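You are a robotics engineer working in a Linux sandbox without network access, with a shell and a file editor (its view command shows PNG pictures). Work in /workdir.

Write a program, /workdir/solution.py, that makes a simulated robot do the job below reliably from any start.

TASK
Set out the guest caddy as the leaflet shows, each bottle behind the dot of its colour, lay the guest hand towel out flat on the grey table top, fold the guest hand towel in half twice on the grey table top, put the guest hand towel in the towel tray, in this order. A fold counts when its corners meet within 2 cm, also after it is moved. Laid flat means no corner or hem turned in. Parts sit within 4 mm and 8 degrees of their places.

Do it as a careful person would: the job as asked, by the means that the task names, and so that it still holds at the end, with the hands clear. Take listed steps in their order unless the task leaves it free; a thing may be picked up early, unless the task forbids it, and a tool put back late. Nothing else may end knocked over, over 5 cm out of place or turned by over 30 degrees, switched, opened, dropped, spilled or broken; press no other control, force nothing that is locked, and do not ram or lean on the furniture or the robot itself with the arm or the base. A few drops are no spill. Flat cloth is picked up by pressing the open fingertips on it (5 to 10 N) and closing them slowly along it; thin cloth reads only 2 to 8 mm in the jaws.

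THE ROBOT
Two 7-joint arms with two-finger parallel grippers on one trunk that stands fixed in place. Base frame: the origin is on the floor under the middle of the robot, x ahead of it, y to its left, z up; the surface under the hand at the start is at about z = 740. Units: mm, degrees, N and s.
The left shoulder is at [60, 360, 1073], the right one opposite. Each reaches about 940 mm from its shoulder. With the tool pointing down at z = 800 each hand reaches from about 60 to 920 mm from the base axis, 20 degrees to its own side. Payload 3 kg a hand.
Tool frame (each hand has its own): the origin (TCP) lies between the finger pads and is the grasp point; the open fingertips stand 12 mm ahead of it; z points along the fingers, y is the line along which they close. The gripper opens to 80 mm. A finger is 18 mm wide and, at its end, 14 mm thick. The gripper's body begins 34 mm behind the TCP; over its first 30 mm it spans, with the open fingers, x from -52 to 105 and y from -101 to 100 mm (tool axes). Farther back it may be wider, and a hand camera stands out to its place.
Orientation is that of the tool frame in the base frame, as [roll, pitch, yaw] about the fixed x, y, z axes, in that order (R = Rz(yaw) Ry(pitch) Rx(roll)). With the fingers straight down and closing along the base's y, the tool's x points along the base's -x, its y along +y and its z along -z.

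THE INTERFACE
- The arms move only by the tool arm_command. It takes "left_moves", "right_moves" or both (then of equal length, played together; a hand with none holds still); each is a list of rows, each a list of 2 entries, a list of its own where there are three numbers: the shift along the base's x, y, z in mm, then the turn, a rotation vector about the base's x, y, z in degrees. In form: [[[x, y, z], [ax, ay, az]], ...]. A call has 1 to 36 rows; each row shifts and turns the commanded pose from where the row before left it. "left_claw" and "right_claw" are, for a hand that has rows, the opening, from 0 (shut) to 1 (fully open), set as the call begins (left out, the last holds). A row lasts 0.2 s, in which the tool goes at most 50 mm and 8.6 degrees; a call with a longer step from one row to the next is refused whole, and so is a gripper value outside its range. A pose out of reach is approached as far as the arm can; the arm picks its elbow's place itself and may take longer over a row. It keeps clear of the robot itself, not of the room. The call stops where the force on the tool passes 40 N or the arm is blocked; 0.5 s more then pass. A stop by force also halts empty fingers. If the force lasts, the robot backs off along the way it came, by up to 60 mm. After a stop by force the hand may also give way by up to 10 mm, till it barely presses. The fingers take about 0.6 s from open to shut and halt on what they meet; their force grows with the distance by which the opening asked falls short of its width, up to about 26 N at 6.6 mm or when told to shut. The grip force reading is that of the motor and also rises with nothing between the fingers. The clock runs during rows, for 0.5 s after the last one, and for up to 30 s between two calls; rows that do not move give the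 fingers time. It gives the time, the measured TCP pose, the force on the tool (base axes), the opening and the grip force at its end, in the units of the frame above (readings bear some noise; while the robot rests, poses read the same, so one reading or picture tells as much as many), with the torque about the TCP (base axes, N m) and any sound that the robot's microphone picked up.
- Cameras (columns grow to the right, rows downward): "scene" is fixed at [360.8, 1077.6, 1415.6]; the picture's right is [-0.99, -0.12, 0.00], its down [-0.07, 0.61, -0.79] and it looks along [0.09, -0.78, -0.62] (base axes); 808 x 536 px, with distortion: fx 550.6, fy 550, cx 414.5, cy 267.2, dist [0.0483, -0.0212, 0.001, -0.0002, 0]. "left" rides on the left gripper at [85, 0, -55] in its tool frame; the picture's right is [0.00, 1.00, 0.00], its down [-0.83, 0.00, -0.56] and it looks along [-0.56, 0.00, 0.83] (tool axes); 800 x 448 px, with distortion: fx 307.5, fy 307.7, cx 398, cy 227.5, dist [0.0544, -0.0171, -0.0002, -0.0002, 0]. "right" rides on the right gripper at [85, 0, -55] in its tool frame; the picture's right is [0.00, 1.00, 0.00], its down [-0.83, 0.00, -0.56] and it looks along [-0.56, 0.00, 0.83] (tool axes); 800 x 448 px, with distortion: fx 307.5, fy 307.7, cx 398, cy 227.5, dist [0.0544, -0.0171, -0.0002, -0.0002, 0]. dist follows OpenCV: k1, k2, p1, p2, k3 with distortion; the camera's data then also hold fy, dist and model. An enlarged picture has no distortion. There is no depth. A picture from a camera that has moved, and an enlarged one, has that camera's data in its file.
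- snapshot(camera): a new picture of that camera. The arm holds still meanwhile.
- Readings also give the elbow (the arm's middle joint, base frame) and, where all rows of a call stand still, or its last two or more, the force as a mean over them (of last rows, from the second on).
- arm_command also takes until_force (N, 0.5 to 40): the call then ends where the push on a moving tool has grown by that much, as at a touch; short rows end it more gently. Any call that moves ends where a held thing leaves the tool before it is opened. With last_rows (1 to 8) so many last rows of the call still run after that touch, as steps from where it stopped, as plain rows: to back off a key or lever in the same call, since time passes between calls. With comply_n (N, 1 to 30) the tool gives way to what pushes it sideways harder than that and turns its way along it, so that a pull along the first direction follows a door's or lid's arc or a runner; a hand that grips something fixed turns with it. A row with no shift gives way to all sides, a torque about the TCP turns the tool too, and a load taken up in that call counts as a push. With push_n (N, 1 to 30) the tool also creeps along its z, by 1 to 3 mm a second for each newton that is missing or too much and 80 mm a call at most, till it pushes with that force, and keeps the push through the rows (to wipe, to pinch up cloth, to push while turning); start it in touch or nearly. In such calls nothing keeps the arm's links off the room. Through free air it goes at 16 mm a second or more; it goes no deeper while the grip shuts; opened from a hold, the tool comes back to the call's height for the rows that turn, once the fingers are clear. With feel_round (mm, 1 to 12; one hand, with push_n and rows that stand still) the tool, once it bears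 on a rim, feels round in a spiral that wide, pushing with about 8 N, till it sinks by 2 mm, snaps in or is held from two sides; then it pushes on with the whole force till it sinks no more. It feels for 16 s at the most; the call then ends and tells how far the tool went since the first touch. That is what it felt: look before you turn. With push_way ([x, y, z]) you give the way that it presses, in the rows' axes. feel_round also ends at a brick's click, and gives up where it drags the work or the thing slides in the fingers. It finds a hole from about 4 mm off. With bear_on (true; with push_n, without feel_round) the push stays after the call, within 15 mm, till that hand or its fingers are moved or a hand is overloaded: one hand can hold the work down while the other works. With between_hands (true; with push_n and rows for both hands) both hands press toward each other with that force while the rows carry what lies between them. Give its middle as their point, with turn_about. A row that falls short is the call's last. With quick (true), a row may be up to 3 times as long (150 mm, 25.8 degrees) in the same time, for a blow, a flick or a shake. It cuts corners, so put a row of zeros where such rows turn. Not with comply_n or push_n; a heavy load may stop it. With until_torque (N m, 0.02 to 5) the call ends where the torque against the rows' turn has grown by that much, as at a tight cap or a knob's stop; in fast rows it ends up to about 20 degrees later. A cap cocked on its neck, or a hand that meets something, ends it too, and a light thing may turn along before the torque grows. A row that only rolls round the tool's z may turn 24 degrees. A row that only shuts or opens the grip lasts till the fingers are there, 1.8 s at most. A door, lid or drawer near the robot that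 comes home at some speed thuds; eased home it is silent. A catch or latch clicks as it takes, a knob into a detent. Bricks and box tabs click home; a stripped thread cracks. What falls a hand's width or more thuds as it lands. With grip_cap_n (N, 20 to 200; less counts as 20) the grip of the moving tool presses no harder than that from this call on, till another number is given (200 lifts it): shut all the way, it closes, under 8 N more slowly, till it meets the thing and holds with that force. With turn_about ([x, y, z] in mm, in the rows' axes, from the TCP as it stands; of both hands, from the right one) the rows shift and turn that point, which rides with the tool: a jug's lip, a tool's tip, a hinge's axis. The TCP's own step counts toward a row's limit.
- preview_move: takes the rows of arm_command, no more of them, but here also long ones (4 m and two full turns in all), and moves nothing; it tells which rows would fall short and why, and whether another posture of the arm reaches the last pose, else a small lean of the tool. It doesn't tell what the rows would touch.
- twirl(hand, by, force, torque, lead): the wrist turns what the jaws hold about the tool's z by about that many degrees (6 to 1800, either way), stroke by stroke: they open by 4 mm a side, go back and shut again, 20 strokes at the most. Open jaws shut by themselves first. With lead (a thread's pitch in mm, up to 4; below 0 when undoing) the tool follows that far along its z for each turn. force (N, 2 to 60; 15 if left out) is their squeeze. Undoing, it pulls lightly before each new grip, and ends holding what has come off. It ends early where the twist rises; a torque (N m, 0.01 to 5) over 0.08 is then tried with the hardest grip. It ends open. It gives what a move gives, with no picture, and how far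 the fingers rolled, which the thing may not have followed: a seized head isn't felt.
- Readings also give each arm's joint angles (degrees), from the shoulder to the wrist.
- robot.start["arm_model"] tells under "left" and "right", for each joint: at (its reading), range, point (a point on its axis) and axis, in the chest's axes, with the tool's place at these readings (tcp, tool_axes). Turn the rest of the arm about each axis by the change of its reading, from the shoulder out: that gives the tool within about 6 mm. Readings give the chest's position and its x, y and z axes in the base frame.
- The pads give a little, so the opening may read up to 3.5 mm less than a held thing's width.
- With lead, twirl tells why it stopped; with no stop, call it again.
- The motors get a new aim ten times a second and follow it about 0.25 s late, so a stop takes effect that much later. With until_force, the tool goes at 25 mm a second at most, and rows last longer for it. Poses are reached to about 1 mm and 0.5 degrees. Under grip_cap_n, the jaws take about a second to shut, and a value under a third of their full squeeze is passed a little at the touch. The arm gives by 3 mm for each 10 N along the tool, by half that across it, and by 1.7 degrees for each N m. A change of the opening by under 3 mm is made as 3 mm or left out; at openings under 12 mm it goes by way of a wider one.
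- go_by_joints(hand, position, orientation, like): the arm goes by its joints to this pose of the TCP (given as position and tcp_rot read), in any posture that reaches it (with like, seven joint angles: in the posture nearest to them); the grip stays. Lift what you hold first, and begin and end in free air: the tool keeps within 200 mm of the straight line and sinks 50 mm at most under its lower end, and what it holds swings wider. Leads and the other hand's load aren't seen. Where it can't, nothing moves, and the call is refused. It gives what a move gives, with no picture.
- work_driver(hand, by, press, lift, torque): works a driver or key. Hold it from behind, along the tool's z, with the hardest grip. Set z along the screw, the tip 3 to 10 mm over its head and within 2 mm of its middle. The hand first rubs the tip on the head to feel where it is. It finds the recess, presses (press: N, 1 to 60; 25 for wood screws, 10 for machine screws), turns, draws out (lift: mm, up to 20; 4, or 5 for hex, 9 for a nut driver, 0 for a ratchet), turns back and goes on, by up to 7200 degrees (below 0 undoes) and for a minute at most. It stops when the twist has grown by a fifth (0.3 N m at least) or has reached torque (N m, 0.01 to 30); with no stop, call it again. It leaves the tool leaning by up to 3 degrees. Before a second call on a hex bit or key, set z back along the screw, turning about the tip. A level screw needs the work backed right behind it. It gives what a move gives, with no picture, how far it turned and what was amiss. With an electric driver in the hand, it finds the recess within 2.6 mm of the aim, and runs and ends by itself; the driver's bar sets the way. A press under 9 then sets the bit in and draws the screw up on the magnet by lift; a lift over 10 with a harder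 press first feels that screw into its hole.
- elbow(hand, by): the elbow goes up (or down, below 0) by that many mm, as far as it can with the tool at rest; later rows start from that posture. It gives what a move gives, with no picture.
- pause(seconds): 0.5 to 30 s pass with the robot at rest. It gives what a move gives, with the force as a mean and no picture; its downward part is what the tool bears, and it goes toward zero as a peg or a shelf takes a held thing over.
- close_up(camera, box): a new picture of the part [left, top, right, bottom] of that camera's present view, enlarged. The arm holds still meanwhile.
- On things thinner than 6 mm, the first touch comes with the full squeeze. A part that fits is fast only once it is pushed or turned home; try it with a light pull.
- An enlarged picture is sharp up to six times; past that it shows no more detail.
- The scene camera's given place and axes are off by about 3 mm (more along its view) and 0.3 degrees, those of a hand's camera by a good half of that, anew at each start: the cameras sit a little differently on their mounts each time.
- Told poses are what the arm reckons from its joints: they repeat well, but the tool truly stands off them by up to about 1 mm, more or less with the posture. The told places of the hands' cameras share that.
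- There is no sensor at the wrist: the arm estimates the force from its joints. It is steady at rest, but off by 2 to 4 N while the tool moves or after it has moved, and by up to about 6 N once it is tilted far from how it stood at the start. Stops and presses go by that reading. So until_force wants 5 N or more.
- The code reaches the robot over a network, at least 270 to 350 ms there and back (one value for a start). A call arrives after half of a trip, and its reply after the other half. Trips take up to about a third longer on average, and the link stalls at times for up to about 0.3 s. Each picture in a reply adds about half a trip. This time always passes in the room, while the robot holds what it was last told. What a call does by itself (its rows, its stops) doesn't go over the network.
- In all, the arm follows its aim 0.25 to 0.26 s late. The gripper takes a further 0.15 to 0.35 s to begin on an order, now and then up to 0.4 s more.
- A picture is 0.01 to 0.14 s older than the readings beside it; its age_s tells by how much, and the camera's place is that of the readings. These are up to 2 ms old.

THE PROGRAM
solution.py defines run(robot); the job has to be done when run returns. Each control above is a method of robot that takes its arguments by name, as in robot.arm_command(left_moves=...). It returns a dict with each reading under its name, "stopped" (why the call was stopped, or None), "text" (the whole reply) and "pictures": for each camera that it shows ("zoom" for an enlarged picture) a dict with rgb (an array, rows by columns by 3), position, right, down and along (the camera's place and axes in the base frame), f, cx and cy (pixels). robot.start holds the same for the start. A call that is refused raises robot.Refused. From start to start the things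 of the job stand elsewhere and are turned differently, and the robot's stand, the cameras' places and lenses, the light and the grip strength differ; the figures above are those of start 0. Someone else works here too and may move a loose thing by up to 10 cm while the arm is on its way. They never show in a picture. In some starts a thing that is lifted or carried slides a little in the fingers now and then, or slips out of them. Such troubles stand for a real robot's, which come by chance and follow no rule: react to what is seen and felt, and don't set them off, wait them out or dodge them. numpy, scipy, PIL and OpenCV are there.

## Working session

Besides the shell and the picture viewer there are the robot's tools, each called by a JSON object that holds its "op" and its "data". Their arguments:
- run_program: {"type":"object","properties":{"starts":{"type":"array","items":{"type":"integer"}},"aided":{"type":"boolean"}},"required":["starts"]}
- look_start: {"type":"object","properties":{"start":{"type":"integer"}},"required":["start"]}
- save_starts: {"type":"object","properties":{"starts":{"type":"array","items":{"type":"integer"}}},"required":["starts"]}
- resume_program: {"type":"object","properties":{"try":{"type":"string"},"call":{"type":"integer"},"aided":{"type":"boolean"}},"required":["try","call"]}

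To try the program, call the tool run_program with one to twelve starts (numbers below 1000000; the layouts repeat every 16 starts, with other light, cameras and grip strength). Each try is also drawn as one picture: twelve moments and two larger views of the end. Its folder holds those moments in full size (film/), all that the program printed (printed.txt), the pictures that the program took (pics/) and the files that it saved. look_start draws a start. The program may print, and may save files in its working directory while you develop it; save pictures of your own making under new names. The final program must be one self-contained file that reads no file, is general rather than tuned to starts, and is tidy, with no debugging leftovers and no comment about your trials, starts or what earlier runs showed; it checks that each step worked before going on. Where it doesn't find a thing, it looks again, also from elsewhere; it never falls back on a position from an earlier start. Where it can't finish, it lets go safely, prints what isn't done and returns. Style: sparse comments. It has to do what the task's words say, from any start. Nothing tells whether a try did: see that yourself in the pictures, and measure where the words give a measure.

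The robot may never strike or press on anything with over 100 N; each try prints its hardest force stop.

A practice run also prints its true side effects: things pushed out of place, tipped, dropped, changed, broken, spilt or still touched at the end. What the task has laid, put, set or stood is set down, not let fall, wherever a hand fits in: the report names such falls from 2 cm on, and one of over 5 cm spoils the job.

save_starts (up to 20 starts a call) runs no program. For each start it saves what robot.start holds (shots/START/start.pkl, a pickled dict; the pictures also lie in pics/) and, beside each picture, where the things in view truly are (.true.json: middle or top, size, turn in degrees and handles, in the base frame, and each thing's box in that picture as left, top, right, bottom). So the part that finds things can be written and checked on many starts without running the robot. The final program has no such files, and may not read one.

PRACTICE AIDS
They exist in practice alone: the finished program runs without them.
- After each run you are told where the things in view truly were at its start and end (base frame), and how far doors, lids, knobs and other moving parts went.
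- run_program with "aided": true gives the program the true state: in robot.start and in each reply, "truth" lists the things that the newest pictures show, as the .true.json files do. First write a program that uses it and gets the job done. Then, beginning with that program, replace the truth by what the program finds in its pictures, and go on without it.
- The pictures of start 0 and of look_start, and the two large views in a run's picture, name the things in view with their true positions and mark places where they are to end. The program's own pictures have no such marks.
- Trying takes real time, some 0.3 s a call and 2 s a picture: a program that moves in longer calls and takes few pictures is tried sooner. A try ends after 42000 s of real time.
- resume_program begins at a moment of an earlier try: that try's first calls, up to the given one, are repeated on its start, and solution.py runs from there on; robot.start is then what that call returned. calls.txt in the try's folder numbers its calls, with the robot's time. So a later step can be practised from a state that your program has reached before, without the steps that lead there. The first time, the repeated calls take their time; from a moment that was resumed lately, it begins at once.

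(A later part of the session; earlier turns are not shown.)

```bash
cd /workdir; wc -l src/*.py; cat src/g_towel.py
```

```text
   305 src/a_base.py
   313 src/b_sight.py
   171 src/c_things.py
   133 src/d_bench.py
   385 src/e_caddy.py
   128 src/f_outline.py
   683 src/g_towel.py
    28 src/h_main.py
  2146 total


# ---------------------------------------------------------------- holding cloth

# The inner finger pins the cloth so deep from its edge. The outer one pushes the edge up against it, and by its height
# over the table takes that many of the layers. What ends up in the jaws falls flat again when they open.
Pinch = namedtuple("Pinch", "layers taken depth gap inner outer from_side in_jaws")
SINGLE = Pinch(1, 1, 34, 41, 3.6, 1.0, 18, 35)
DOUBLE = Pinch(2, 2, 56, 62, 7.2, 0.3, 15, 49)
PACKET = Pinch(4, 4, 66, 73, 14.4, -0.5, 0, 49)
TOP_LAYER = Pinch(2, 1, 48, 55, 9.0, 8.7, 28, 40)
TOP_CORNER = Pinch(4, 1, 44, 50, 17.9, 17.5, 20, 40)
ARM_GIVE = 1.8
AHEAD = vec(1, 0)


def together(*steps):
    return {hand: [step[hand] for step in steps] for hand in steps[0]}


def raised(poses, z):
    return {hand: moved(pose, z=z) for hand, pose in poses.items()}


def tips_of(pose):
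    return carry(frame_of(pose), (0, 0, FINGERTIP))


def wrist_gap(poses):
    wrists, tips = (np.subtract(*[carry(frame_of(pose), (0, 0, z)) for pose in poses.values()]) for z in (-207, 0))
    return min(norm(wrists) - 30 * abs(tips[0]) / norm(tips), norm(tips) + 110)


def elbow_room(poses):
    """0 where two hands have room beside each other, infinite where they would meet."""
    gap = wrist_gap(poses) if len(poses) > 1 else math.inf
    return max(0, 256 - gap) if gap > 205 else math.inf


def eased(poses, line=None):
    """The same fingertips, with the hands leaning as far as their reach needs: along the line, if one is given."""
    choices = []
    for hand, pose in poses.items():
        tips, best = tips_of(pose), []
        sideways = left_of(way(pose[3]))
        for toward in (sideways, way(azimuth(hand, tips))) if line is None else (line,):
            options = [(angle, tips_at(tips[:2], tips[2], pose[3], pose[4:] + angle * toward)) for angle in range(-68, 69, 4)]
            best.append(min(((min(strain(hand, p), 100 + abs(stretch(hand, p) - 450)) + 0.35 * abs(angle)
                              + 20 * max(0, TABLE + 12 - p[2] - (PALM @ axes(p)[2]).min()), p)
                             for angle, p in options), key=cost_of))
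        choices.append(best)
    options = [(sum(cost for cost, _ in choice), dict(zip(poses, (pose for _, pose in choice))))
               for choice in itertools.product(*choices)]
    return min(options, key=lambda option: option[0] + min(elbow_room(option[1]), 200))[1]


def cost_of(option):
    return option[0]


def deeper(pinch, misses):
    more = min(4 * misses, 8, 80 - pinch.gap)
    return pinch._replace(depth=pinch.depth + more, gap=pinch.gap + more, in_jaws=pinch.in_jaws + 0.7 * more)


def facing(corners):
    """For each hand, the way along the hem toward the other."""
    return {hand: unit(corners[OTHER[hand]] - corners[hand]) for hand in corners}


def across(corners, toward):
    normal = left_of(facing(corners)["left"])
    return normal * np.sign(normal @ toward)


def midway(corners):
    return np.mean(list(corners.values()), 0)


def on_hem(hand, spot, along, inward, z, pitch=0.0, roll=0.0):
    """Fingers astride a line along the hem, with the camera outward."""
    return tips_at(spot, z, easy_yaw(hand, spot, heading(along)), pitch * along + roll * inward)


def slope_of(pinch):
    return (pinch.inner - pinch.outer) / (pinch.gap + 14)


def pinching(hand, corner, along, inward, pinch, pitch):
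    spot = corner + pinch.from_side * along + (pinch.depth - pinch.gap / 2) * inward
    z = TABLE + 0.3 + pinch.inner - slope_of(pinch) * pinch.gap / 2 + 0.157 * abs(pitch)
    return on_hem(hand, spot, along, inward, z, pitch, math.degrees(slope_of(pinch)))


def inward_of(pose):
    closing = left_of(way(pose[3]))
    return closing * np.sign(closing @ pose[4:])


def respaced(corners, span):
    """Corners so far apart; of two that lie one behind the other, the far one stays."""
    along, excess = facing(corners), norm(np.subtract(*corners.values())) - span
    return {hand: corner + along[hand] * excess * (1 + along[hand][0]) / 2 for hand, corner in corners.items()}


def abreast(hands, half, middle, z, onward=AHEAD):
    """Poses that hold a hem so high, square to the way onward."""
    return eased({hand: tips_at(middle + half * SIDE[hand] * left_of(onward), TABLE + z, heading(onward) - 90 * SIDE[hand])
                  for hand in hands})


def swing(start, goal):
    """Steps from one hold to another in which the hands turn round their middle, and rise early."""
    ends = [{hand: tips_of(pose) for hand, pose in poses.items()} for poses in (start, goal)]
    steps = []
    for share in (0.25, 0.5, 0.75):
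        step, middle = {}, np.average([midway(end) for end in ends], 0, (1 - share, share))
        for hand in start:
            first, last = (end[hand][:2] - midway(end)[:2] for end in ends)
            angle = heading(last) + (1 - share) * wrap(heading(first) - heading(last))
            xy = middle[:2] + np.interp(share, (0, 1), (norm(first), norm(last))) * way(angle)
            z = np.interp(math.sqrt(share), (0, 1), [end[hand][2] for end in ends])
            step[hand] = tips_at(xy, z, np.interp(share, (0, 1), (start[hand][3], goal[hand][3])))
        steps.append(eased(step))
    return steps + [goal]


def trailing(hands, half, origin, onward, length, spare=0):
    """Steps from where the towel hangs free to where its held hem lies at the origin, and the rest onward from it.
    The free end lands nearer by the spare length, which piles up under the hands."""
    path = np.array([(length + 44, length + 14)] * 5 + [(length + 4, length - 16), (0.815 * length, 0.85 * length),
                                                         (0.45 * length, 0.44 * length), (60, 48), (SINGLE.in_jaws, 10)])
    if spare:
        path = np.maximum(path - (spare, 0), (75, 45))
    return [abreast(hands, half, origin + far * onward, z, onward) for far, z in path]


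def clear_of(blocks, poses):
    """The same poses, raised as far as the hands need."""
    return next((higher for higher in (raised(poses, z) for z in range(0, 160, 12))
                 if all(crowding(pose, 30, blocks) < math.inf for pose in higher.values())), raised(poses, 160))


def level_quad(near, depth):
    return near + np.array([(depth, -0.5), (depth, 0.5), (0, 0.5), (0, -0.5)]) * (1, WIDTH)


# ---------------------------------------------------------------- the towel

Stroke = namedtuple("Stroke", "cost starts targets pitches picks drops")
FOLDED_LENGTH, FOLDED_WIDTH = 207.0, 153.0
SHAPES = ((LENGTH, WIDTH, 16), (FOLDED_LENGTH, WIDTH, 24), (FOLDED_LENGTH, FOLDED_WIDTH, 36))
TRAY_FLOOR, TRAY_ROOM = TABLE + 6, vec(138, 103)
# In the second fold the upper layer takes the shorter way round, so the first one sets it aside by half the gain.
GAIN, SET_ASIDE, MEET, TUG = 21.0, 10.0, 20.0, 0.8


class Towel:
    def __init__(self, bench):
        self.bench, self.arms, self.eyes = bench, bench.arms, bench.eyes
        self.where = bench.caddy[:2, 3] + (-70, 380)
        self.near = self.far = self.sideways = None
        self.misses = self.slides = self.peels = self.idle = self.redone = 0
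        self.hint, self.shunned = ([], 0), []
        self.hem_end, self.apart = 0.0, math.inf

    # ---- seeing

    def look(self, layers=1):
        """The whole outline, from above."""
        best = None
        for distance, shift in ((560, 0), (560, 0), (620, 0), (620, 250), (620, -250)):
            view = self.bench.look_at(self.where + (-15, shift), distance - 50 * layers)
            self.bench.spot_tray([view])
            outline = Outline(view, layers)
            if outline.area:
                best, self.where = outline, outline.middle
                if outline.seen.mean() > (0.995 if distance < 600 else 0.9):
                    break
        if best is None:
            raise GiveUp("the towel isn't found")
        return best

    def sight(self, corners, outward, layers, within):
        """Each hand's camera finds its corner anew; None if one doesn't."""
        along, found = facing(corners), {}
        for hand, corner in corners.items():
            outline = Outline(self.eyes.look(hand), layers)
            found[hand] = outline.square_corner(corner, heading(outward - along[hand]), within)
        return None if any(corner is None for corner in found.values()) else found

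    # ---- planning

    def stroke(self, starts, targets, pinch, blocks):
        """The best lean of each hand along the hem for taking these corners to those."""
        onward, rated = unit(midway(targets) - midway(starts)), {}
        for hand in HANDS:
            along, ahead, rated[hand] = facing(starts)[hand], facing(targets)[hand], []
            for pitch in range(-30, 31, 6):
                poses = [pinching(hand, starts[hand], along, across(starts, onward), pinch, pitch),
                         on_hem(hand, targets[hand] + pinch.from_side * ahead - pinch.in_jaws * onward, ahead, onward,
                                TABLE + 6 + 12 * pinch.taken, pitch)]
                cost = sum(strain(hand, pose) for pose in poses) + 0.3 * abs(pitch) + 0.4 * max(0, 24 * along[0] - pitch) * (along[0] > 0.7)
                if cost < math.inf:
                    rated[hand].append((cost + sum(crowding(moved(pose, z=2), pinch.gap, blocks) for pose in poses), pitch, *poses))
        options = [Stroke(math.inf, starts, targets, None, None, None)]
        for pair in itertools.product(*rated.values()):
            costs, pitches, picks, drops = (dict(zip(HANDS, values)) for values in zip(*pair))
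            options.append(Stroke(sum(costs.values()) + elbow_room(picks), starts, targets, pitches, picks, drops))
        return min(options, key=cost_of)

    def first_strokes(self, quad, far, blocks):
        targets = {hand: far + (0, WIDTH / 2 * SIDE[hand]) for hand in HANDS}
        return [self.stroke({"left": quad[2], "right": quad[3]}, targets, SINGLE, blocks)]

    def second_strokes(self, quad, sideways, blocks):
        order = (0, 1) if sideways > 0 else (1, 0)
        return sorted((self.stroke(*({far: quad[a], OTHER[far]: quad[3 - a]} for a in order), DOUBLE, blocks)
                       for far in HANDS), key=cost_of)

    def choose_site(self):
        """Where the near hem is to lie when the towel is spread, where the far one when it is folded,
        and toward which side the second fold goes."""
        blocks, edge, rated = self.bench.blocks(), self.bench.edge, []
        area = lattice((0, LENGTH), (-WIDTH / 2, WIDTH / 2), step=12)
        area = area[np.abs((area - (LENGTH / 2, 0)) / (LENGTH, WIDTH)).max(1) > 0.49]
        for near in lattice((edge + 12, edge + 132), self.bench.caddy[1, 3] + (270, 550), step=8):
            clear = np.array([block.beside(area + near).min() for block in blocks])
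            folded = min(norm(near + (9, 135 * SIDE[hand]) - SHOULDER[hand][:2]) for hand in HANDS)
            far = max(norm(near + (LENGTH, 135 * SIDE[hand]) - SHOULDER[hand][:2]) for hand in HANDS)
            rated.append((np.sum((40 - clear).clip(0) ** 2) / 16 + max(0, edge + 34 - near[0]) ** 2 / 8
                          + max(0, 325 - folded) ** 2 / 25 + max(0, far - 790) ** 2 / 400
                          + sum(4 * max(0, 24 - norm(near - old)) for old in self.shunned), near))
        for _, self.near in sorted(rated, key=cost_of)[:40]:
            if self.first_strokes(level_quad(self.near, LENGTH), self.near + (280, 0), blocks)[0].cost < math.inf:
                break
        rated = []
        for shift in lattice((200, 320), (-40, 40), step=40):
            far = self.near + shift
            clear = min(block.beside(area * (0.6, 1) + far - (FOLDED_LENGTH + 20, 0)).min() for block in blocks)
            cost = (self.first_strokes(level_quad(self.near, LENGTH), far, blocks)[0].cost + max(0, 45 - clear) ** 2 / 12
                    + 0.3 * abs(shift[1]) + 0.03 * abs(far[0] - 580))
            half = level_quad(far - (FOLDED_LENGTH, 0), FOLDED_LENGTH)
            rated += [(cost + self.second_strokes(half, sideways, blocks)[0].cost - 4 * sideways, far, sideways)
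                      for sideways in (1, -1)]
        _, self.far, self.sideways = min(rated, key=cost_of)
        self.shunned.append(self.near)

    def grips(self, hand, corner, sense, pinch, blocks):
        """(cost, pose) for the ways to pinch the hem that leaves a corner anticlockwise (1) or clockwise (-1)."""
        along = way(heading(corner.inward) - sense * corner.angle / 2)
        at = corner.at + along * np.clip(pinch.depth / math.tan(math.radians(min(corner.angle, 90))), 0, 16)
        found = []
        for pitch in range(-36, 37, 6):
            pose = pinching(hand, at, along, sense * left_of(along), pinch, pitch)
            cost = strain(hand, pose) + 0.3 * abs(pitch) if tips_of(pose)[0] > self.bench.edge + 8 else math.inf
            if cost < math.inf and (crowded := crowding(moved(pose, z=2), pinch.gap, blocks)) < 15:
                found.append((cost + crowded, pose))
        return found

    def hem_grips(self, first, second, pinch):
        """Poses of both hands for pinching the ends of a hem, the best first, then some with more room between them."""
        blocks, found = self.bench.blocks(), []
        for hand in HANDS:
            turning = abs(wrap(heading((first.at - second.at) * SIDE[hand]) - 90))
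            pairs = itertools.product(self.grips(hand, first, 1, pinch, blocks), self.grips(OTHER[hand], second, -1, pinch, blocks))
            options = [(a + b + elbow_room({hand: p, OTHER[hand]: q}) + turning / 4, {hand: p, OTHER[hand]: q})
                       for (a, p), (b, q) in pairs if turning < 135]
            while options:
                found.append(min(options, key=cost_of))
                options = [option for option in options if wrist_gap(option[1]) > wrist_gap(found[-1][1]) + 35]
        return [poses for cost, poses in sorted(found, key=cost_of)[:5] if cost < 170]

    def plain_grip(self, outline, wanted):
        """A pose for pinching a pleat out of the cloth, well inside the outline and near the wanted spot."""
        blocks, rated = self.bench.blocks(), []
        spots = lattice(*zip(outline.points.min(0), outline.points.max(0)), step=15)
        spots = sorted(spots, key=lambda spot: norm(spot - wanted) - 4 * min(outline.inside(spot), 40))
        tray = Block(self.bench.tray[:3, 3], TABLE + 35, (131, 96), heading(self.bench.tray[:, 0]))
        for rank, spot in enumerate(spots[:60]):
            in_tray = tray.beside(spot) < -40
            for hand, yaw in itertools.product(HANDS, (0, 45, 90, 135)):
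                pose = tips_at(spot, TABLE + 6 + 32 * in_tray, easy_yaw(hand, spot, yaw, 180))
                pose = eased({hand: pose}, way(yaw))[hand]
                cost = strain(hand, pose) + 0.3 * norm(pose[4:]) + rank if spot[0] > self.bench.edge + 45 else math.inf
< truncated lines 296-431 >
...hifts[np.argmin(cost + 1000 * (norm(shifts, axis=1) < 35))]
        self.hint = ends + shift, -2.5
        return self.drag(outline, ends.mean(0) + 65 * left_of(unit(second.at - first.at)), shift + 30 * unit(shift))

    def draw_aside(self):
        """Draws the towel away from the caddy, and off the parts that it covers."""
        outline, middle = self.look(), self.bench.caddy[:2, 3]
        nearest = outline.points[norm(outline.points - middle, axis=1).argmin()]
        away = unit(unit(outline.middle - nearest) + (0, 1))
        self.drag(outline, nearest + 95 * unit(outline.middle - nearest), 130 * away)

    def spread(self, outline):
        """One round toward a flat towel: it is laid by the likeliest hem."""
        (spots, weight), self.hint = self.hint, ([], 0)

        def doubt(hem):
            return hem[0] + weight * all(any(norm(end.at - spot) < 75 for spot in spots) for end in hem[1:])

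        pinch, hems = deeper(SINGLE, self.misses), sorted(outline.hems(), key=doubt)[:8]
        if outline.is_rectangle(*SHAPES[1]) and self.peels < 4:
            self.peels += 1
            pinch, hems = pinch if self.peels == 3 else TOP_LAYER, [(0, *outline.end_corners(self.hem_end))]
        elif any(outline.is_rectangle(*shape, ahead) for shape in SHAPES[1:] for ahead in (0, 90)):
            hems = []
        if self.misses > 3 or self.misses and outline.points[:, 0].min() < self.bench.edge:
            hems = []
        for hem in hems:
            ends, second_best = hem[1:], doubt(hem) > doubt(hems[0]) + 0.7
            if second_best and outline.area < 0.7 and self.slides < 2:
                self.slides += 1
                if self.draw_in(outline, *hems[0][1:]):
                    return
            poses = next(filter(self.hover, self.hem_grips(*ends, pinch)), None)
            if poses:
                self.slides, self.hint = 0, ([end.at for end in ends], 2 * self.misses - 1)
                if not self.pinch(poses, pinch):
                    return
                doubled = max(map(self.arms.gap, HANDS)) > 5.25 + 0.7 * (pinch is TOP_LAYER)
                if doubled and pinch is TOP_LAYER:
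                    return self.release(HANDS, pinch.gap)
                self.hint, self.peels = ([], 0), self.peels * doubled
                return self.lay(poses, not (doubled or second_best) and max(end.angle for end in ends) < 150)
        self.misses = self.slides = self.peels = 0
        self.shake_out(outline)

    # ---- folding

    def take_hem(self, stroke, pinch):
        """Looks at two corners again from above them, and pinches them; gives the distance between them."""
        inward = across(stroke.starts, midway(stroke.targets) - midway(stroke.starts))
        corners = self.sight(stroke.starts, -inward, pinch.layers, 30)
        if not corners:
            return None
        poses = {hand: pinching(hand, corners[hand], facing(corners)[hand], inward, pinch, stroke.pitches[hand]) for hand in HANDS}
        if not self.pinch(poses, pinch):
            return None
        if min(map(self.arms.gap, HANDS)) < 2.4 * pinch.taken:
            self.misses += 1
            return self.release(HANDS, pinch.gap)
        return norm(np.subtract(*corners.values()))

    def turn_over(self, strokes, pinch, length, aim):
        """Carries a hem over the towel's middle; in the first fold the whole towel is drawn along to the far end of the site.
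        It aims by the corners that it sees at the targets. Gives the stroke as it was done, if it was."""
        pinch = deeper(pinch, self.misses)
        stroke = next((s for s in strokes if s.cost < math.inf and self.hover(s.picks, s.drops)), None)
        span = stroke and self.take_hem(stroke, pinch)
        self.idle = 0 if span else self.idle + 1
        if not span:
            return None
        targets = stroke.targets
        onward = across(targets, midway(targets) - midway(stroke.starts))
        flap, low = length / 2 - pinch.in_jaws, TABLE + 6 + 12 * pinch.taken

        def over(back, z):
            corners, along = aim(targets, span), facing(targets)
            poses = {hand: on_hem(hand, corners[hand] + pinch.from_side * along[hand] - back * onward, along[hand],
                                  onward, z, stroke.pitches[hand]) for hand in HANDS}
            return eased(poses, onward) if z > low + 30 else poses

        def arc(along, up):
            return over(length / 2 - along * flap, low + up * flap)

        peel = [{hand: moved(pose, 15 * onward, 40) for hand, pose in self.held(HANDS).items()}]
        peel += [over(back, TABLE + z) for back, z in ((271, 195), (211, 234), (178, 175))] if pinch.layers == 1 else [
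            arc(-0.55, 0.65), arc(-0.05, 0.92)]
        for steps, within in ((peel, 70), (None, 25)):
            if not self.carry(*(steps or (arc(0.4, 0.8), arc(0.64, 0.5), arc(0.82, 0.25)))):
                return self.put_down()
            targets = self.sight(targets, onward, pinch.layers, within) or targets
            onward = across(targets, onward)
        if not self.carry(arc(0.95, 0.06), arc(1, 0), arc(1, 0), step=15):
            return self.put_down()
        self.release(HANDS, pinch.gap + 6)
        self.where, self.hem_end, self.peels = midway(targets) - length / 4 * onward, 0.0, 0
        return stroke._replace(targets=targets)

    def gauge(self, hand, target, normals, layers):
        """Along the two normals: how far the top layer's corner, and how far the outermost, lie beyond the target."""
        view = self.eyes.look(hand)
        top = top_corner(view, target, normals, layers)
        outer = Outline(view, layers).square_corner(target, heading(normals.sum(0)), 50)
        return None if top is None or outer is None else (normals @ (top - target), normals @ (outer - target))

    def good_enough(self, apart):
        """The more often the towel has been begun again, the less is asked of it."""
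        good = apart < MEET + 1.5 * max(0, self.redone - 3)
        self.redone += not good
        return good

    def scatter(self, stroke, lead):
        """How far apart the corners lie that the first fold has brought together, or will lie after the second."""
        targets, along, seen = stroke.targets, facing(stroke.targets), {}
        onward = across(targets, AHEAD)
        self.arms.follow(together(eased({hand: on_hem(hand, targets[hand] + 22 * along[hand] + 55 * onward, along[hand], onward,
                                                      TABLE + 135, stroke.pitches[hand]) for hand in HANDS})), gap=80)
        for hand in HANDS:
            seen[hand] = self.gauge(hand, targets[hand], np.array([onward, -along[hand]]), 2)
            if not seen[hand]:
                return math.inf
        staying, turning = seen[lead][0] + (1.5, 2), seen[OTHER[lead]][0] + (3, 0)
        return max(norm(staying), norm(turning) - 2, math.hypot(turning[0] + 3, GAIN - staying[1]))

    def first_fold(self, outline):
        lead = "left" if self.sideways > 0 else "right"

        def aim(targets, span):
            along, onward = facing(targets)[OTHER[lead]], across(targets, AHEAD)
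            slack = max(3, norm(np.subtract(*targets.values())) - span)
            # A thin grip holds less of the hem.
            ahead = {hand: np.interp(self.arms.gap(hand), (3.1, 4.3), (7, 0)) for hand in HANDS}
            return {lead: targets[lead] + (SET_ASIDE - max(0, slack - 7) / 2) * along + (ahead[lead] - 1) * onward,
                    OTHER[lead]: targets[OTHER[lead]] + (SET_ASIDE + min(slack, 3.5 + slack / 2)) * along
                    + (ahead[OTHER[lead]] - 6) * onward}

        stroke = self.turn_over(self.first_strokes(outline.quad(), self.far, self.bench.blocks()), SINGLE, LENGTH, aim)
        return 1 if stroke and self.good_enough(self.scatter(stroke, lead)) else 0

    def second_fold(self, outline):
        def aim(targets, span):
            return respaced(targets, span - 2)

        if not self.turn_over(self.second_strokes(outline.quad(), self.sideways, self.bench.blocks()), DOUBLE, WIDTH, aim):
            return 1
        return 2 if self.square_up(self.look(4)) else 0

    # ---- the packet

    def in_tray(self, points):
        local = carry(np.linalg.inv(self.bench.tray), at_height(points, TABLE))[..., :2]
        return bool((np.abs(local) < TRAY_ROOM + 4).all())

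    def floor(self, xy):
        return TRAY_FLOOR if self.in_tray(xy) else TABLE

    def ways_to_move(self, outline, middle, directions):
        """(cost, way, pinch, steps): the hem end is pinched, lifted till the packet hangs, and trailed down."""
        quad, blocks = outline.quad(self.hem_end), self.bench.blocks(hollow=True)
        along, under = unit(quad[1] - quad[0]), self.floor(outline.middle) - TABLE
        inward, hanging, end = left_of(along), FOLDED_LENGTH - PACKET.in_jaws, FOLDED_LENGTH / 2 - PACKET.in_jaws - 8
        aside = self.sideways * (norm(quad[1] - quad[0]) / 2 - 55)
        spot = quad[:2].mean(0) + aside * along
        for hand, sense, onward in itertools.product(HANDS, (1, -1), directions):
            picks = [moved(pinching(hand, spot, sense * along, inward, PACKET, pitch), z=under) for pitch in range(-18, 19, 6)]
            cost, pick = min(((strain(hand, pose) + abs(pose[4:] @ along) + crowding(moved(pose, z=3), PACKET.gap, blocks), pose)
                              for pose in picks), key=cost_of)
            yaw = easy_yaw(hand, middle, pick[3] + heading(onward) - heading(-inward) + 4 * self.sideways)
            steps = [eased({hand: moved(pick, (back * hanging + 25) * inward, up * hanging + 35)})
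                     for back, up in ((0.03, 0), (0.2, 0.5), (0.4, 1.2))]
            steps += [eased({hand: tips_at(middle + (aside - 14 * self.sideways) * left_of(onward) + (end - back * hanging) * onward,
                                           TRAY_FLOOR + 28 + up * hanging, yaw)}, onward)
                      for back, up in ((1.05, 1.25), (1.03, 0.88), (0.82, 0.65), (0.42, 0.3), (0.18, 0.08), (0, 0))]
            cost += sum(strain(hand, step[hand]) + 0.2 * norm(step[hand][4:]) for step in steps[3:]) / 3 + 0.05 * abs(yaw - pick[3])
            yield cost + norm(steps[-1][hand][4:]), onward, {hand: pick}, steps

    def transfer(self, outline, middle, directions):
        """Moves the packet, to lie there with its hem end toward one of the directions."""
        ways = sorted(self.ways_to_move(outline, middle, directions), key=cost_of)
        onward, poses, steps = next((w[1:] for w in ways if w[0] < math.inf and self.hover(w[2], *w[3])), (None,) * 3)
        taken = poses and self.pinch(poses, PACKET)
        self.idle = 0 if taken else self.idle + 1
        if not taken:
            return False
        if not (self.carry(*steps[:4]) and self.arms.hold(poses, 3) and self.carry(*steps[4:])):
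            return self.put_down()
        self.release(poses, 80)
        self.where, self.hem_end = middle, heading(onward)
        return True

    def inspect(self, outline):
        """Where the packet's top corner lies, the way from there to the outermost, and the normals of its two open sides."""
        quad = outline.quad(self.hem_end)
        corner, onward = quad[int(self.sideways > 0)], unit(quad[0] - quad[3] + quad[1] - quad[2])
        normals = np.array([onward, self.sideways * left_of(onward)])
        rated = []
        for hand, yaw, slant in itertools.product(HANDS, range(0, 360, 30), (0, 12, 24)):
            pose = looking(vec(corner - 5 * normals.sum(0), TABLE + 20), 210, easy_yaw(hand, corner, yaw), slant)
            rated.append((strain(hand, pose) + slant + 0.1 * abs(wrap(yaw - azimuth(hand, corner))), hand, pose))
        _, hand, pose = min(rated, key=cost_of)
        self.bench.park(OTHER[hand])
        self.arms.travel(hand, pose, self.bench.headroom(), gap=80)
        seen = self.gauge(hand, corner, normals, 4)
        return seen and (corner + seen[0] @ normals, (seen[1] - seen[0]) @ normals, normals)

    def take_corner(self, outline, seen=None):
        """Pinches the packet's top corner alone; gives the hand and its pose if it holds."""
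        seen = seen or self.inspect(outline)
        if not seen:
            return None
        corner, _, (onward, outward) = seen
        blocks, under, rated = self.bench.blocks(hollow=True), self.floor(corner) - TABLE, []
        for hand, sense, pitch in itertools.product(HANDS, (1, -1), range(-24, 25, 8)):
            pose = pinching(hand, corner + (sense - 1) * TOP_CORNER.from_side * onward, -sense * onward, -outward, TOP_CORNER, pitch)
            pose = moved(pose, z=under)
            rated.append((strain(hand, pose) + 0.4 * abs(pitch) + crowding(moved(pose, z=2), TOP_CORNER.gap, blocks, room=5), {hand: pose}))
        poses = next((poses for cost, poses in sorted(rated, key=cost_of)[:5] if cost < math.inf and self.hover(poses)), None)
        return poses if poses and self.pinch(poses, TOP_CORNER) else None

    def square_up(self, outline):
        """True if the four corners meet, if need be after a tug at the top one."""
        for tugs in range(3):
            seen = outline.is_rectangle(*SHAPES[2], self.hem_end) and self.inspect(outline)
            self.apart = norm(seen[1]) - 1 if seen else math.inf
            if self.apart < MEET - 2 + tugs or self.apart > 2 * MEET or tugs == 2:
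                break
            poses = self.take_corner(outline, seen)
            if poses:
                held, shift = self.held(poses), TUG * seen[1]
                self.carry(*[{hand: moved(pose, share * shift, z) for hand, pose in held.items()}
                             for share, z in ((0, 8), (1, 8), (1, 4))], step=4)
                self.release(poses, TOP_CORNER.gap + 6)
            outline = self.look(4)
        return self.good_enough(self.apart)

    def stow(self, outline):
        self.bench.find_tray()
        tray = self.bench.tray[:2]
        if not self.transfer(self.look(4), tray[:, 3], [tray[:, 0], -tray[:, 0]]):
            return 2
        outline = self.look(4)
        if not self.in_tray(outline.points):
            return 2
        return 3 if self.square_up(outline) else 0

    def advance(self, folds):
        """Takes the next step with a towel that should have so many folds; gives how many it has then, 3 once it is stowed."""
        outline = self.look(2 ** folds)
        if self.idle > 3:
            self.idle = 0
            self.choose_site()
        elif outline.is_rectangle(*SHAPES[folds], self.hem_end * (folds == 2)):
            return (self.first_fold, self.second_fold, self.stow)[folds](outline)
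        self.spread(outline)
        return 0

    def put_away(self):
        self.choose_site()
        folds = 0
        for _ in range(60):
            folds = self.advance(folds)
            if folds == 3:
                return
        raise GiveUp("the towel doesn't come out neatly folded")
```

```bash
cd /workdir; cat src/h_main.py; cat dev/w7.py; cat dev/mk.sh; cat dev/lk.py; python dev/lays.py 030
```

```text
# ---------------------------------------------------------------- the job

def do_job(bench, undone):
    caddy = Caddy(bench)
    view = bench.get_bearings()
    caddy.read_dots(view)
    towel = Towel(bench)
    missing = caddy.set_out(view)
    for _ in range(2):
        if missing:
            towel.draw_aside()
            missing = caddy.set_out()
    undone[:-1] = [f"the {name} in the caddy" for name in missing]
    towel.put_away()
    undone.pop()


def run(robot):
    bench, undone = Bench(robot), ["the caddy", "the folded towel in the tray"]
    try:
        do_job(bench, undone)
    except (GiveUp, robot.Refused) as reason:
        print("Stopped:", reason)
    for hand in HANDS:
        bench.park(hand)
    print("Not done: " + ", ".join(undone) if undone else "Done.")
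def state(T):
    C=tw()[T.order]; X=way(T.hem_end); N=np.array([X,T.sideways*left_of(X)])
    return [I([*(N@(c-C[0])[:2]),c[2]-740]) for c in C[1:]],spreadof(C[:,:2])
_in=Towel.inspect
def inspect(T,o):
    r=_in(T,o)
    if hasattr(T,'order'): log(SPY.n,SPY.t,'INSP','tray' if T.in_tray(o.middle) else 'table',r and I(r[2]@r[1]),*state(T),sides(o,T.hem_end),'tug',TUG)
    return r
Towel.inspect=inspect
_sq=Towel.square_up
def square_up(T,o):
    global TUG
    TUG=rnd.choice([.7,1.1]); r=_sq(T,o); log(SPY.n,SPY.t,'TRAY' if T.in_tray(o.middle) else 'ERR2',r,round(T.apart,1) if T.apart<99 else None,*state(T),'redone',T.redone); return r
Towel.square_up=square_up
_ff=Towel.first_fold
def first_fold(T,o):
    C=tw(); i=np.argsort(C[:,0]); B,A=(sorted(j,key=lambda k:-C[k,1]*T.sideways) for j in(i[:2],i[2:])); T.order=[A[0],B[0],B[1],A[1]]
    r=_ff(T,o); C=tw()[T.order]; f=vec(1,T.sideways,1)
    log(SPY.n,SPY.t,'ERR1',r,I((C[1]-C[0])*f),I((C[2]-C[3])*f)); return r
Towel.first_fold=first_fold
_lk=Towel.look
def look(T,layers=1):
    if SPY.t>LIMIT: raise GiveUp('time')
    o=_lk(T,layers); twlog(f'look a{o.area:.2f} {sides(o,T.hem_end)}'); return o
Towel.look=look
_lay=Towel.lay
def lay(T,p,sure): log('   lay sure' if sure else '   lay short'); return _lay(T,p,sure)
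Towel.lay=lay
LIMIT=600
_run=run
@guarded
def run(robot):
    trace_towel()
    b=Bench(robot); b.get_bearings(); loose(b); T=Towel(b)
    try:
        while 1: T.put_away(); log(SPY.n,SPY.t,'DONE'); T.redone=0; T.shunned=[]
    except GiveUp as e: log('GIVEUP',e)
#!/bin/bash
cd /workdir; fs=""; for f in "$@"; do fs="$fs dev/$f.py"; done; cat src/*.py dev/dbg.py dev/c3.py $fs > solution.py; python -m py_compile solution.py && wc -l solution.py
from snap import *
run=sys.argv[1]; t0=float(sys.argv[3]); k=int(sys.argv[4]); ims=[]
for s in sys.argv[2].split(','):
    L=[l.split() for l in open(f'/workdir/runs/{run}_start{s}/log.txt') if ' look a' in l]
    L=[l for l in L if float(l[1])>t0][:k]; row=[]
    for l in L:
        v,rgb,T=picat(run,s,int(l[0])); C=np.array(T['guest hand towel']['own_corners'],float) if 'guest hand towel' in T else np.zeros((4,3))
        c=C.mean(0); st=3.2; g=np.stack(np.meshgrid(c[1]+300-np.arange(0,600,st),c[0]+300-np.arange(0,600,st)),-1)[...,::-1]
        im=cv2.remap(rgb,np.float32(v.pixels(at_height(g,748))),None,cv2.INTER_AREA); im=np.uint8(255*(im/255.)**.8)
        for m,col in zip(C,[(255,0,0),(255,255,0),(0,255,0),(0,255,255)]):
            q=v.onto(v.pixels(m),748)[0]; cv2.circle(im,(I((c[1]+300-q[1])/st),I((c[0]+300-q[0])/st)),2,col,-1)
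        cv2.putText(im,f'{s} {l[0]}',(3,14),0,.45,(255,0,0),1); row.append(im)
    ims+=row+[row[0]*0]*(k-len(row))
sheet(ims,k)
112 drag [S4.7,4.7 129>.99] F1+ c3.2 F2+ c3.2 TR+ DONE c3.2 shake [s4.8,12.7 117>.51] P5.9,8.6 P6.0,9.6 miss11 P12.7,5.2 shake
113 [S4.6,5.0 122>.99] F1- P4.6,3.3 [S 128>.98] F1- P4.6,3.3 [S 128>.98] F1- P4.6,3.6 [S 129>.97] F1- P4.6,4.6 [S 127>.99] F1+
114 [S5.1,4.8 123>.88] [S3.3,4.8 129>.91] [S3.6,4.8 128>1.0] F1+ c6.6 c8.4 F2+ c9.0 c9.0 TR- c4.8 shake [s6.0,3.3 123>.37]
115 [S4.7,4.7 128>1.0] F1+ c3.1 F2+ TR+ DONE c5.3 shake [s3.4,6.2 173>.71] [s4.3,4.3 179>.94] [s3.1,3.7 120>.33] [s5.9,6.2 133>.41] [s5.0,5.3 188>.48]
116 drag [s4.6,5.8 112>.34] miss11 miss11 miss11 PUT drag drag PUT drag [s7.5,4.5 139>.27]
118 [S4.5,4.2 124>1.0] F1+ F2+ TR+ DONE c5.2 shake [S4.5,3.5 188>.61] [S4.2,4.5 116>.97] F1- P8.4,4.2 P11.2,4.5 [s7.0,5.2 140>.28]
119 [S4.8,4.2 127>.99] F1- P14.1,6.0 P4.8,6.6 miss11 miss21 shake [s2.7,4.5 115>.56] [S4.5,4.8 133>1.0] F1+ F2+ TR+ DONE c4.8 shake
121 [S4.6,4.6 126>.99] F1+ c3.2 F2+ TR+ DONE c4.4 shake [s4.8,3.5 185>.79] [S3.9,3.9 128>1.0] F1- P4.6,6.4 P4.6,12.7
122 [S4.8,4.8 123>.98] F1+ c5.1 F2+ c12.6 c12.2 TR- drag c3.1 shake drag drag [s10.2,4.1 124>.26] [s10.2,3.1 165>.81]
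123 shake [s4.8,4.8 146>.41] drag [s5.0,5.9 186>.53] [s3.4,3.6 128>.60] drag [s7.3,7.6 140>.37] [S5.0,4.8 128>1.0] F1- P13.7,6.7 P8.4,6.4 [S3.4,4.5 144>1.0] F1+
124 [S4.6,5.0 124>1.0] F1+ F2+ TR+ DONE c3.8 shake [s3.2,6.1 188>.75] [S4.6,4.5 189>.88] [s4.0,3.4 127>.37] [s6.9,5.1 138>.30] miss11
126 drag miss11 [s3.9,7.2 110>.34] drag [S4.8,2.4 188>.75] [s4.8,3.6 188>.83] [s4.5,3.3 127>.38] miss11 miss11 drag [s5.7,4.8 156>.54] drag drag [s4.2,4.5 110>.35]
```

```bash
cd /workdir; sed -n 292,436p src/g_towel.py
```

```text
    # ---- handling

    def hover(self, poses, *later):
        """Brings the hands over these poses, if they can go on from there through the later ones."""
        for aside in (set(HANDS) - set(poses), HANDS):
            for hand in aside:
                self.bench.park(hand)
            paths = self.arms.routes(eased(raised(poses, 95)), self.bench.headroom())
            if self.arms.can_follow({hand: paths[hand] + [step[hand] for step in (poses, *later)] for hand in poses}):
                return self.arms.follow(paths, gap=80)
        return False

    def pinch(self, poses, pinch):
        arms, near = self.arms, raised(poses, 3 + 2.4 * pinch.layers)
        arms.follow(together(eased(raised(poses, 65)), *[raised(poses, 42)] * 3), gap=pinch.gap)
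        arms.follow(together(near), 8, until_force=9)
        if all(arms.pose(hand)[2] < near[hand][2] + 8 for hand in poses):
            arms.follow(together(*[raised(poses, -ARM_GIVE)] * 2), 0.8 + 0.4 * pinch.layers, grip_cap_n=20)
            self.squeeze({hand: inward_of(pose) for hand, pose in poses.items()}, pinch)
        self.misses = 0 if self.holds(poses) else self.misses + 1
        return not self.misses or self.release(poses, pinch.gap)

    def squeeze(self, inward, pinch):
        """Closes by steps, while the hands follow so that the inner fingers stay where they are."""
        gaps = (pinch.gap, 0.72 * pinch.gap, 0.46 * pinch.gap, 0)
        for wide, narrow, sink in zip(gaps, gaps[1:], (slope_of(pinch), slope_of(pinch) / 2, 0)):
            shift = (wide - max(narrow, 3 * pinch.taken)) / 4
            self.arms.command({hand: [[(shift * vec(way, -sink)).tolist(), [0, 0, 0]]] * 2 + [STILL]
                               for hand, way in inward.items()}, narrow)
        self.arms.command({hand: [[[0, 0, 5], [0, 0, 0]]] + [STILL] * 2 for hand in inward}, 0)

    def pleat(self, poses):
        """Feels down onto the cloth and pinches it."""
        self.arms.hold(poses, gap=60)
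        low = {hand: moved(pose, z=TABLE + 2.5 - carry(frame_of(pose), fingers(60))[:, 2].min()) for hand, pose in poses.items()}
        self.arms.follow(together(low), 5, until_force=6)
        self.arms.hold(poses, 4, push_n=7)
        self.arms.hold(poses, 6, gap=0, push_n=7, grip_cap_n=20)
        return self.holds(poses) or self.release(poses)

    def holds(self, hands):
        return all(1.2 < self.arms.gap(hand) < 27 for hand in hands)

    def held(self, hands):
        return {hand: self.arms.pose(hand) for hand in hands}

    def carry(self, *steps, step=25):
        paths = together(*steps)
        self.arms.follow(paths, step)
        return not self.arms.now["stopped"] and self.arms.lag(paths) < 25 and self.holds(paths)

    def release(self, hands, gap=50, shift=(0, 0)):
        rows = [STILL] * 3 + [[[*map(float, vec(shift) / 3), 0], [0, 0, 0]]] * (3 if any(shift) else 1)
        self.arms.command(dict.fromkeys(hands, rows), max(gap, *(self.arms.gap(hand) + 8 for hand in hands)))
        poses = self.held(hands)
        self.arms.follow(together(raised(poses, 25), eased(raised(poses, 100))), 20)
        return False

    def diagonal(self, hand):
        onward = unit(vec(LENGTH, 200))
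        return trailing([hand], 0, self.near + (15, -100), onward, 440)

    def put_down(self):
        """After a slip, whatever is still held is trailed down toward the robot."""
        hands = [hand for hand in HANDS if self.holds([hand])]
        if hands and self.arms.pose(hands[0])[2] > TABLE + 70:
            hand = hands[0]
            self.bench.park(OTHER[hand])
            self.carry(*[step for step in self.diagonal(hand)[4:] if step[hand][2] < self.arms.pose(hand)[2] + 30])
        self.where = self.near + (180, 0)
        return self.release(hands[:1] or HANDS)

    def draw_taut(self, half):
        """Parts the hands till the hem between them pulls; gives half their distance."""
        self.arms.follow(together(abreast(HANDS, 190, self.near + (150, 0), 280)), 2, until_force=6)
        return max(half, np.subtract(*[tips_of(self.arms.pose(hand)) for hand in HANDS])[1] / 2 - 2)

    def lay(self, poses, sure):
        """Lifts the pinched towel till it hangs, and trails it down onto the site. Unless the hands surely
        hold a short hem, the free end is laid where they can take it next."""
        lifted = eased(raised(poses, 50))
        half = np.clip(norm(np.subtract(*map(tips_of, poses.values()))) / 2 - 8, 110, 122)
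        if not self.carry(lifted, *swing(lifted, abreast(HANDS, half, self.near + (150, 0), 280)), step=35):
            return self.put_down()
        half, spare = self.draw_taut(half), 0 if sure else 180
        if half > 148:
            steps, spare = trailing(HANDS, min(half, 170), self.near + (20, 25), AHEAD, WIDTH + 25), 0
        else:
            steps = trailing(HANDS, half, self.near, AHEAD, LENGTH, spare)
            self.hint = [self.near + (LENGTH - 30 - spare, WIDTH / 2 * side) for side in (1, -1)], -2
        steps = [clear_of(self.bench.blocks(), step) for step in steps]
        if not (self.carry(*swing(self.held(HANDS), steps[0]), step=35) and self.carry(*steps[1:])):
            return self.put_down()
        self.where, self.hem_end = self.near + ((LENGTH - spare) / 2, 0), 180.0
        return self.release(HANDS, 32, -36 * AHEAD)

    def shake_out(self, outline):
        """Lets the towel hang from one hand, and trails it down."""
        poses = self.take_corner(outline) if outline.is_rectangle(*SHAPES[2], self.hem_end) else None
        if not poses:
            poses = self.plain_grip(outline, outline.points[np.argmax(outline.points @ (1, self.sideways))])
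            if not poses:
                raise GiveUp("the towel is out of reach")
            if not self.pleat(poses):
                return
        (hand, pose), = self.held(poses).items()
        lifted, steps = [eased({hand: moved(pose, z=z)}) for z in (60, 300)], self.diagonal(hand)
        if not (self.carry(*lifted, *swing(lifted[1], steps[0]), step=35) and self.carry(*steps[1:])):
            return self.put_down()
        self.where = self.near + (180, 0)
        self.release(poses)

    def drag(self, outline, spot, shift):
        """Draws the cloth near the spot over the table."""
        poses = self.plain_grip(outline, spot)
        if poses and self.pleat(poses):
            lifted = raised(self.held(poses), 12)
            self.carry(lifted, eased({hand: moved(pose, shift) for hand, pose in lifted.items()}), step=15)
            self.release(poses, 70)
        return poses is not None

    def draw_in(self, outline, first, second):
        """Draws a hem that can't be pinched to where both hands have room at it."""
        blocks, ends, shifts = self.bench.blocks(), np.array([first.at, second.at]), lattice((-160, 160), (-160, 160), step=20)
        places, body = ends + shifts[:, None], outline.points[::10] + 0.7 * shifts[:, None]
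        room, clear = (np.min([block.beside(points) for block in blocks], (0, 2)) for points in (places, body))
        outside = places - places.clip((max(self.bench.edge + 50, 385), -270), (700, 270))
        cost = (norm(shifts, axis=1) + 3 * norm(outside, axis=2).sum(1) + 4 * (70 - room).clip(0) + 4 * (10 - clear).clip(0)
                + 8 * (self.bench.edge + 15 - body[..., 0].min(1)).clip(0))
        shift = shifts[np.argmin(cost + 1000 * (norm(shifts, axis=1) < 35))]
        self.hint = ends + shift, -2.5
        return self.drag(outline, ends.mean(0) + 65 * left_of(unit(second.at - first.at)), shift + 30 * unit(shift))

    def draw_aside(self):
        """Draws the towel away from the caddy, and off the parts that it covers."""
        outline, middle = self.look(), self.bench.caddy[:2, 3]
        nearest = outline.points[norm(outline.points - middle, axis=1).argmin()]
        away = unit(unit(outline.middle - nearest) + (0, 1))
        self.drag(outline, nearest + 95 * unit(outline.middle - nearest), 130 * away)

    def spread(self, outline):
        """One round toward a flat towel: it is laid by the likeliest hem."""
        (spots, weight), self.hint = self.hint, ([], 0)

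        def doubt(hem):
```

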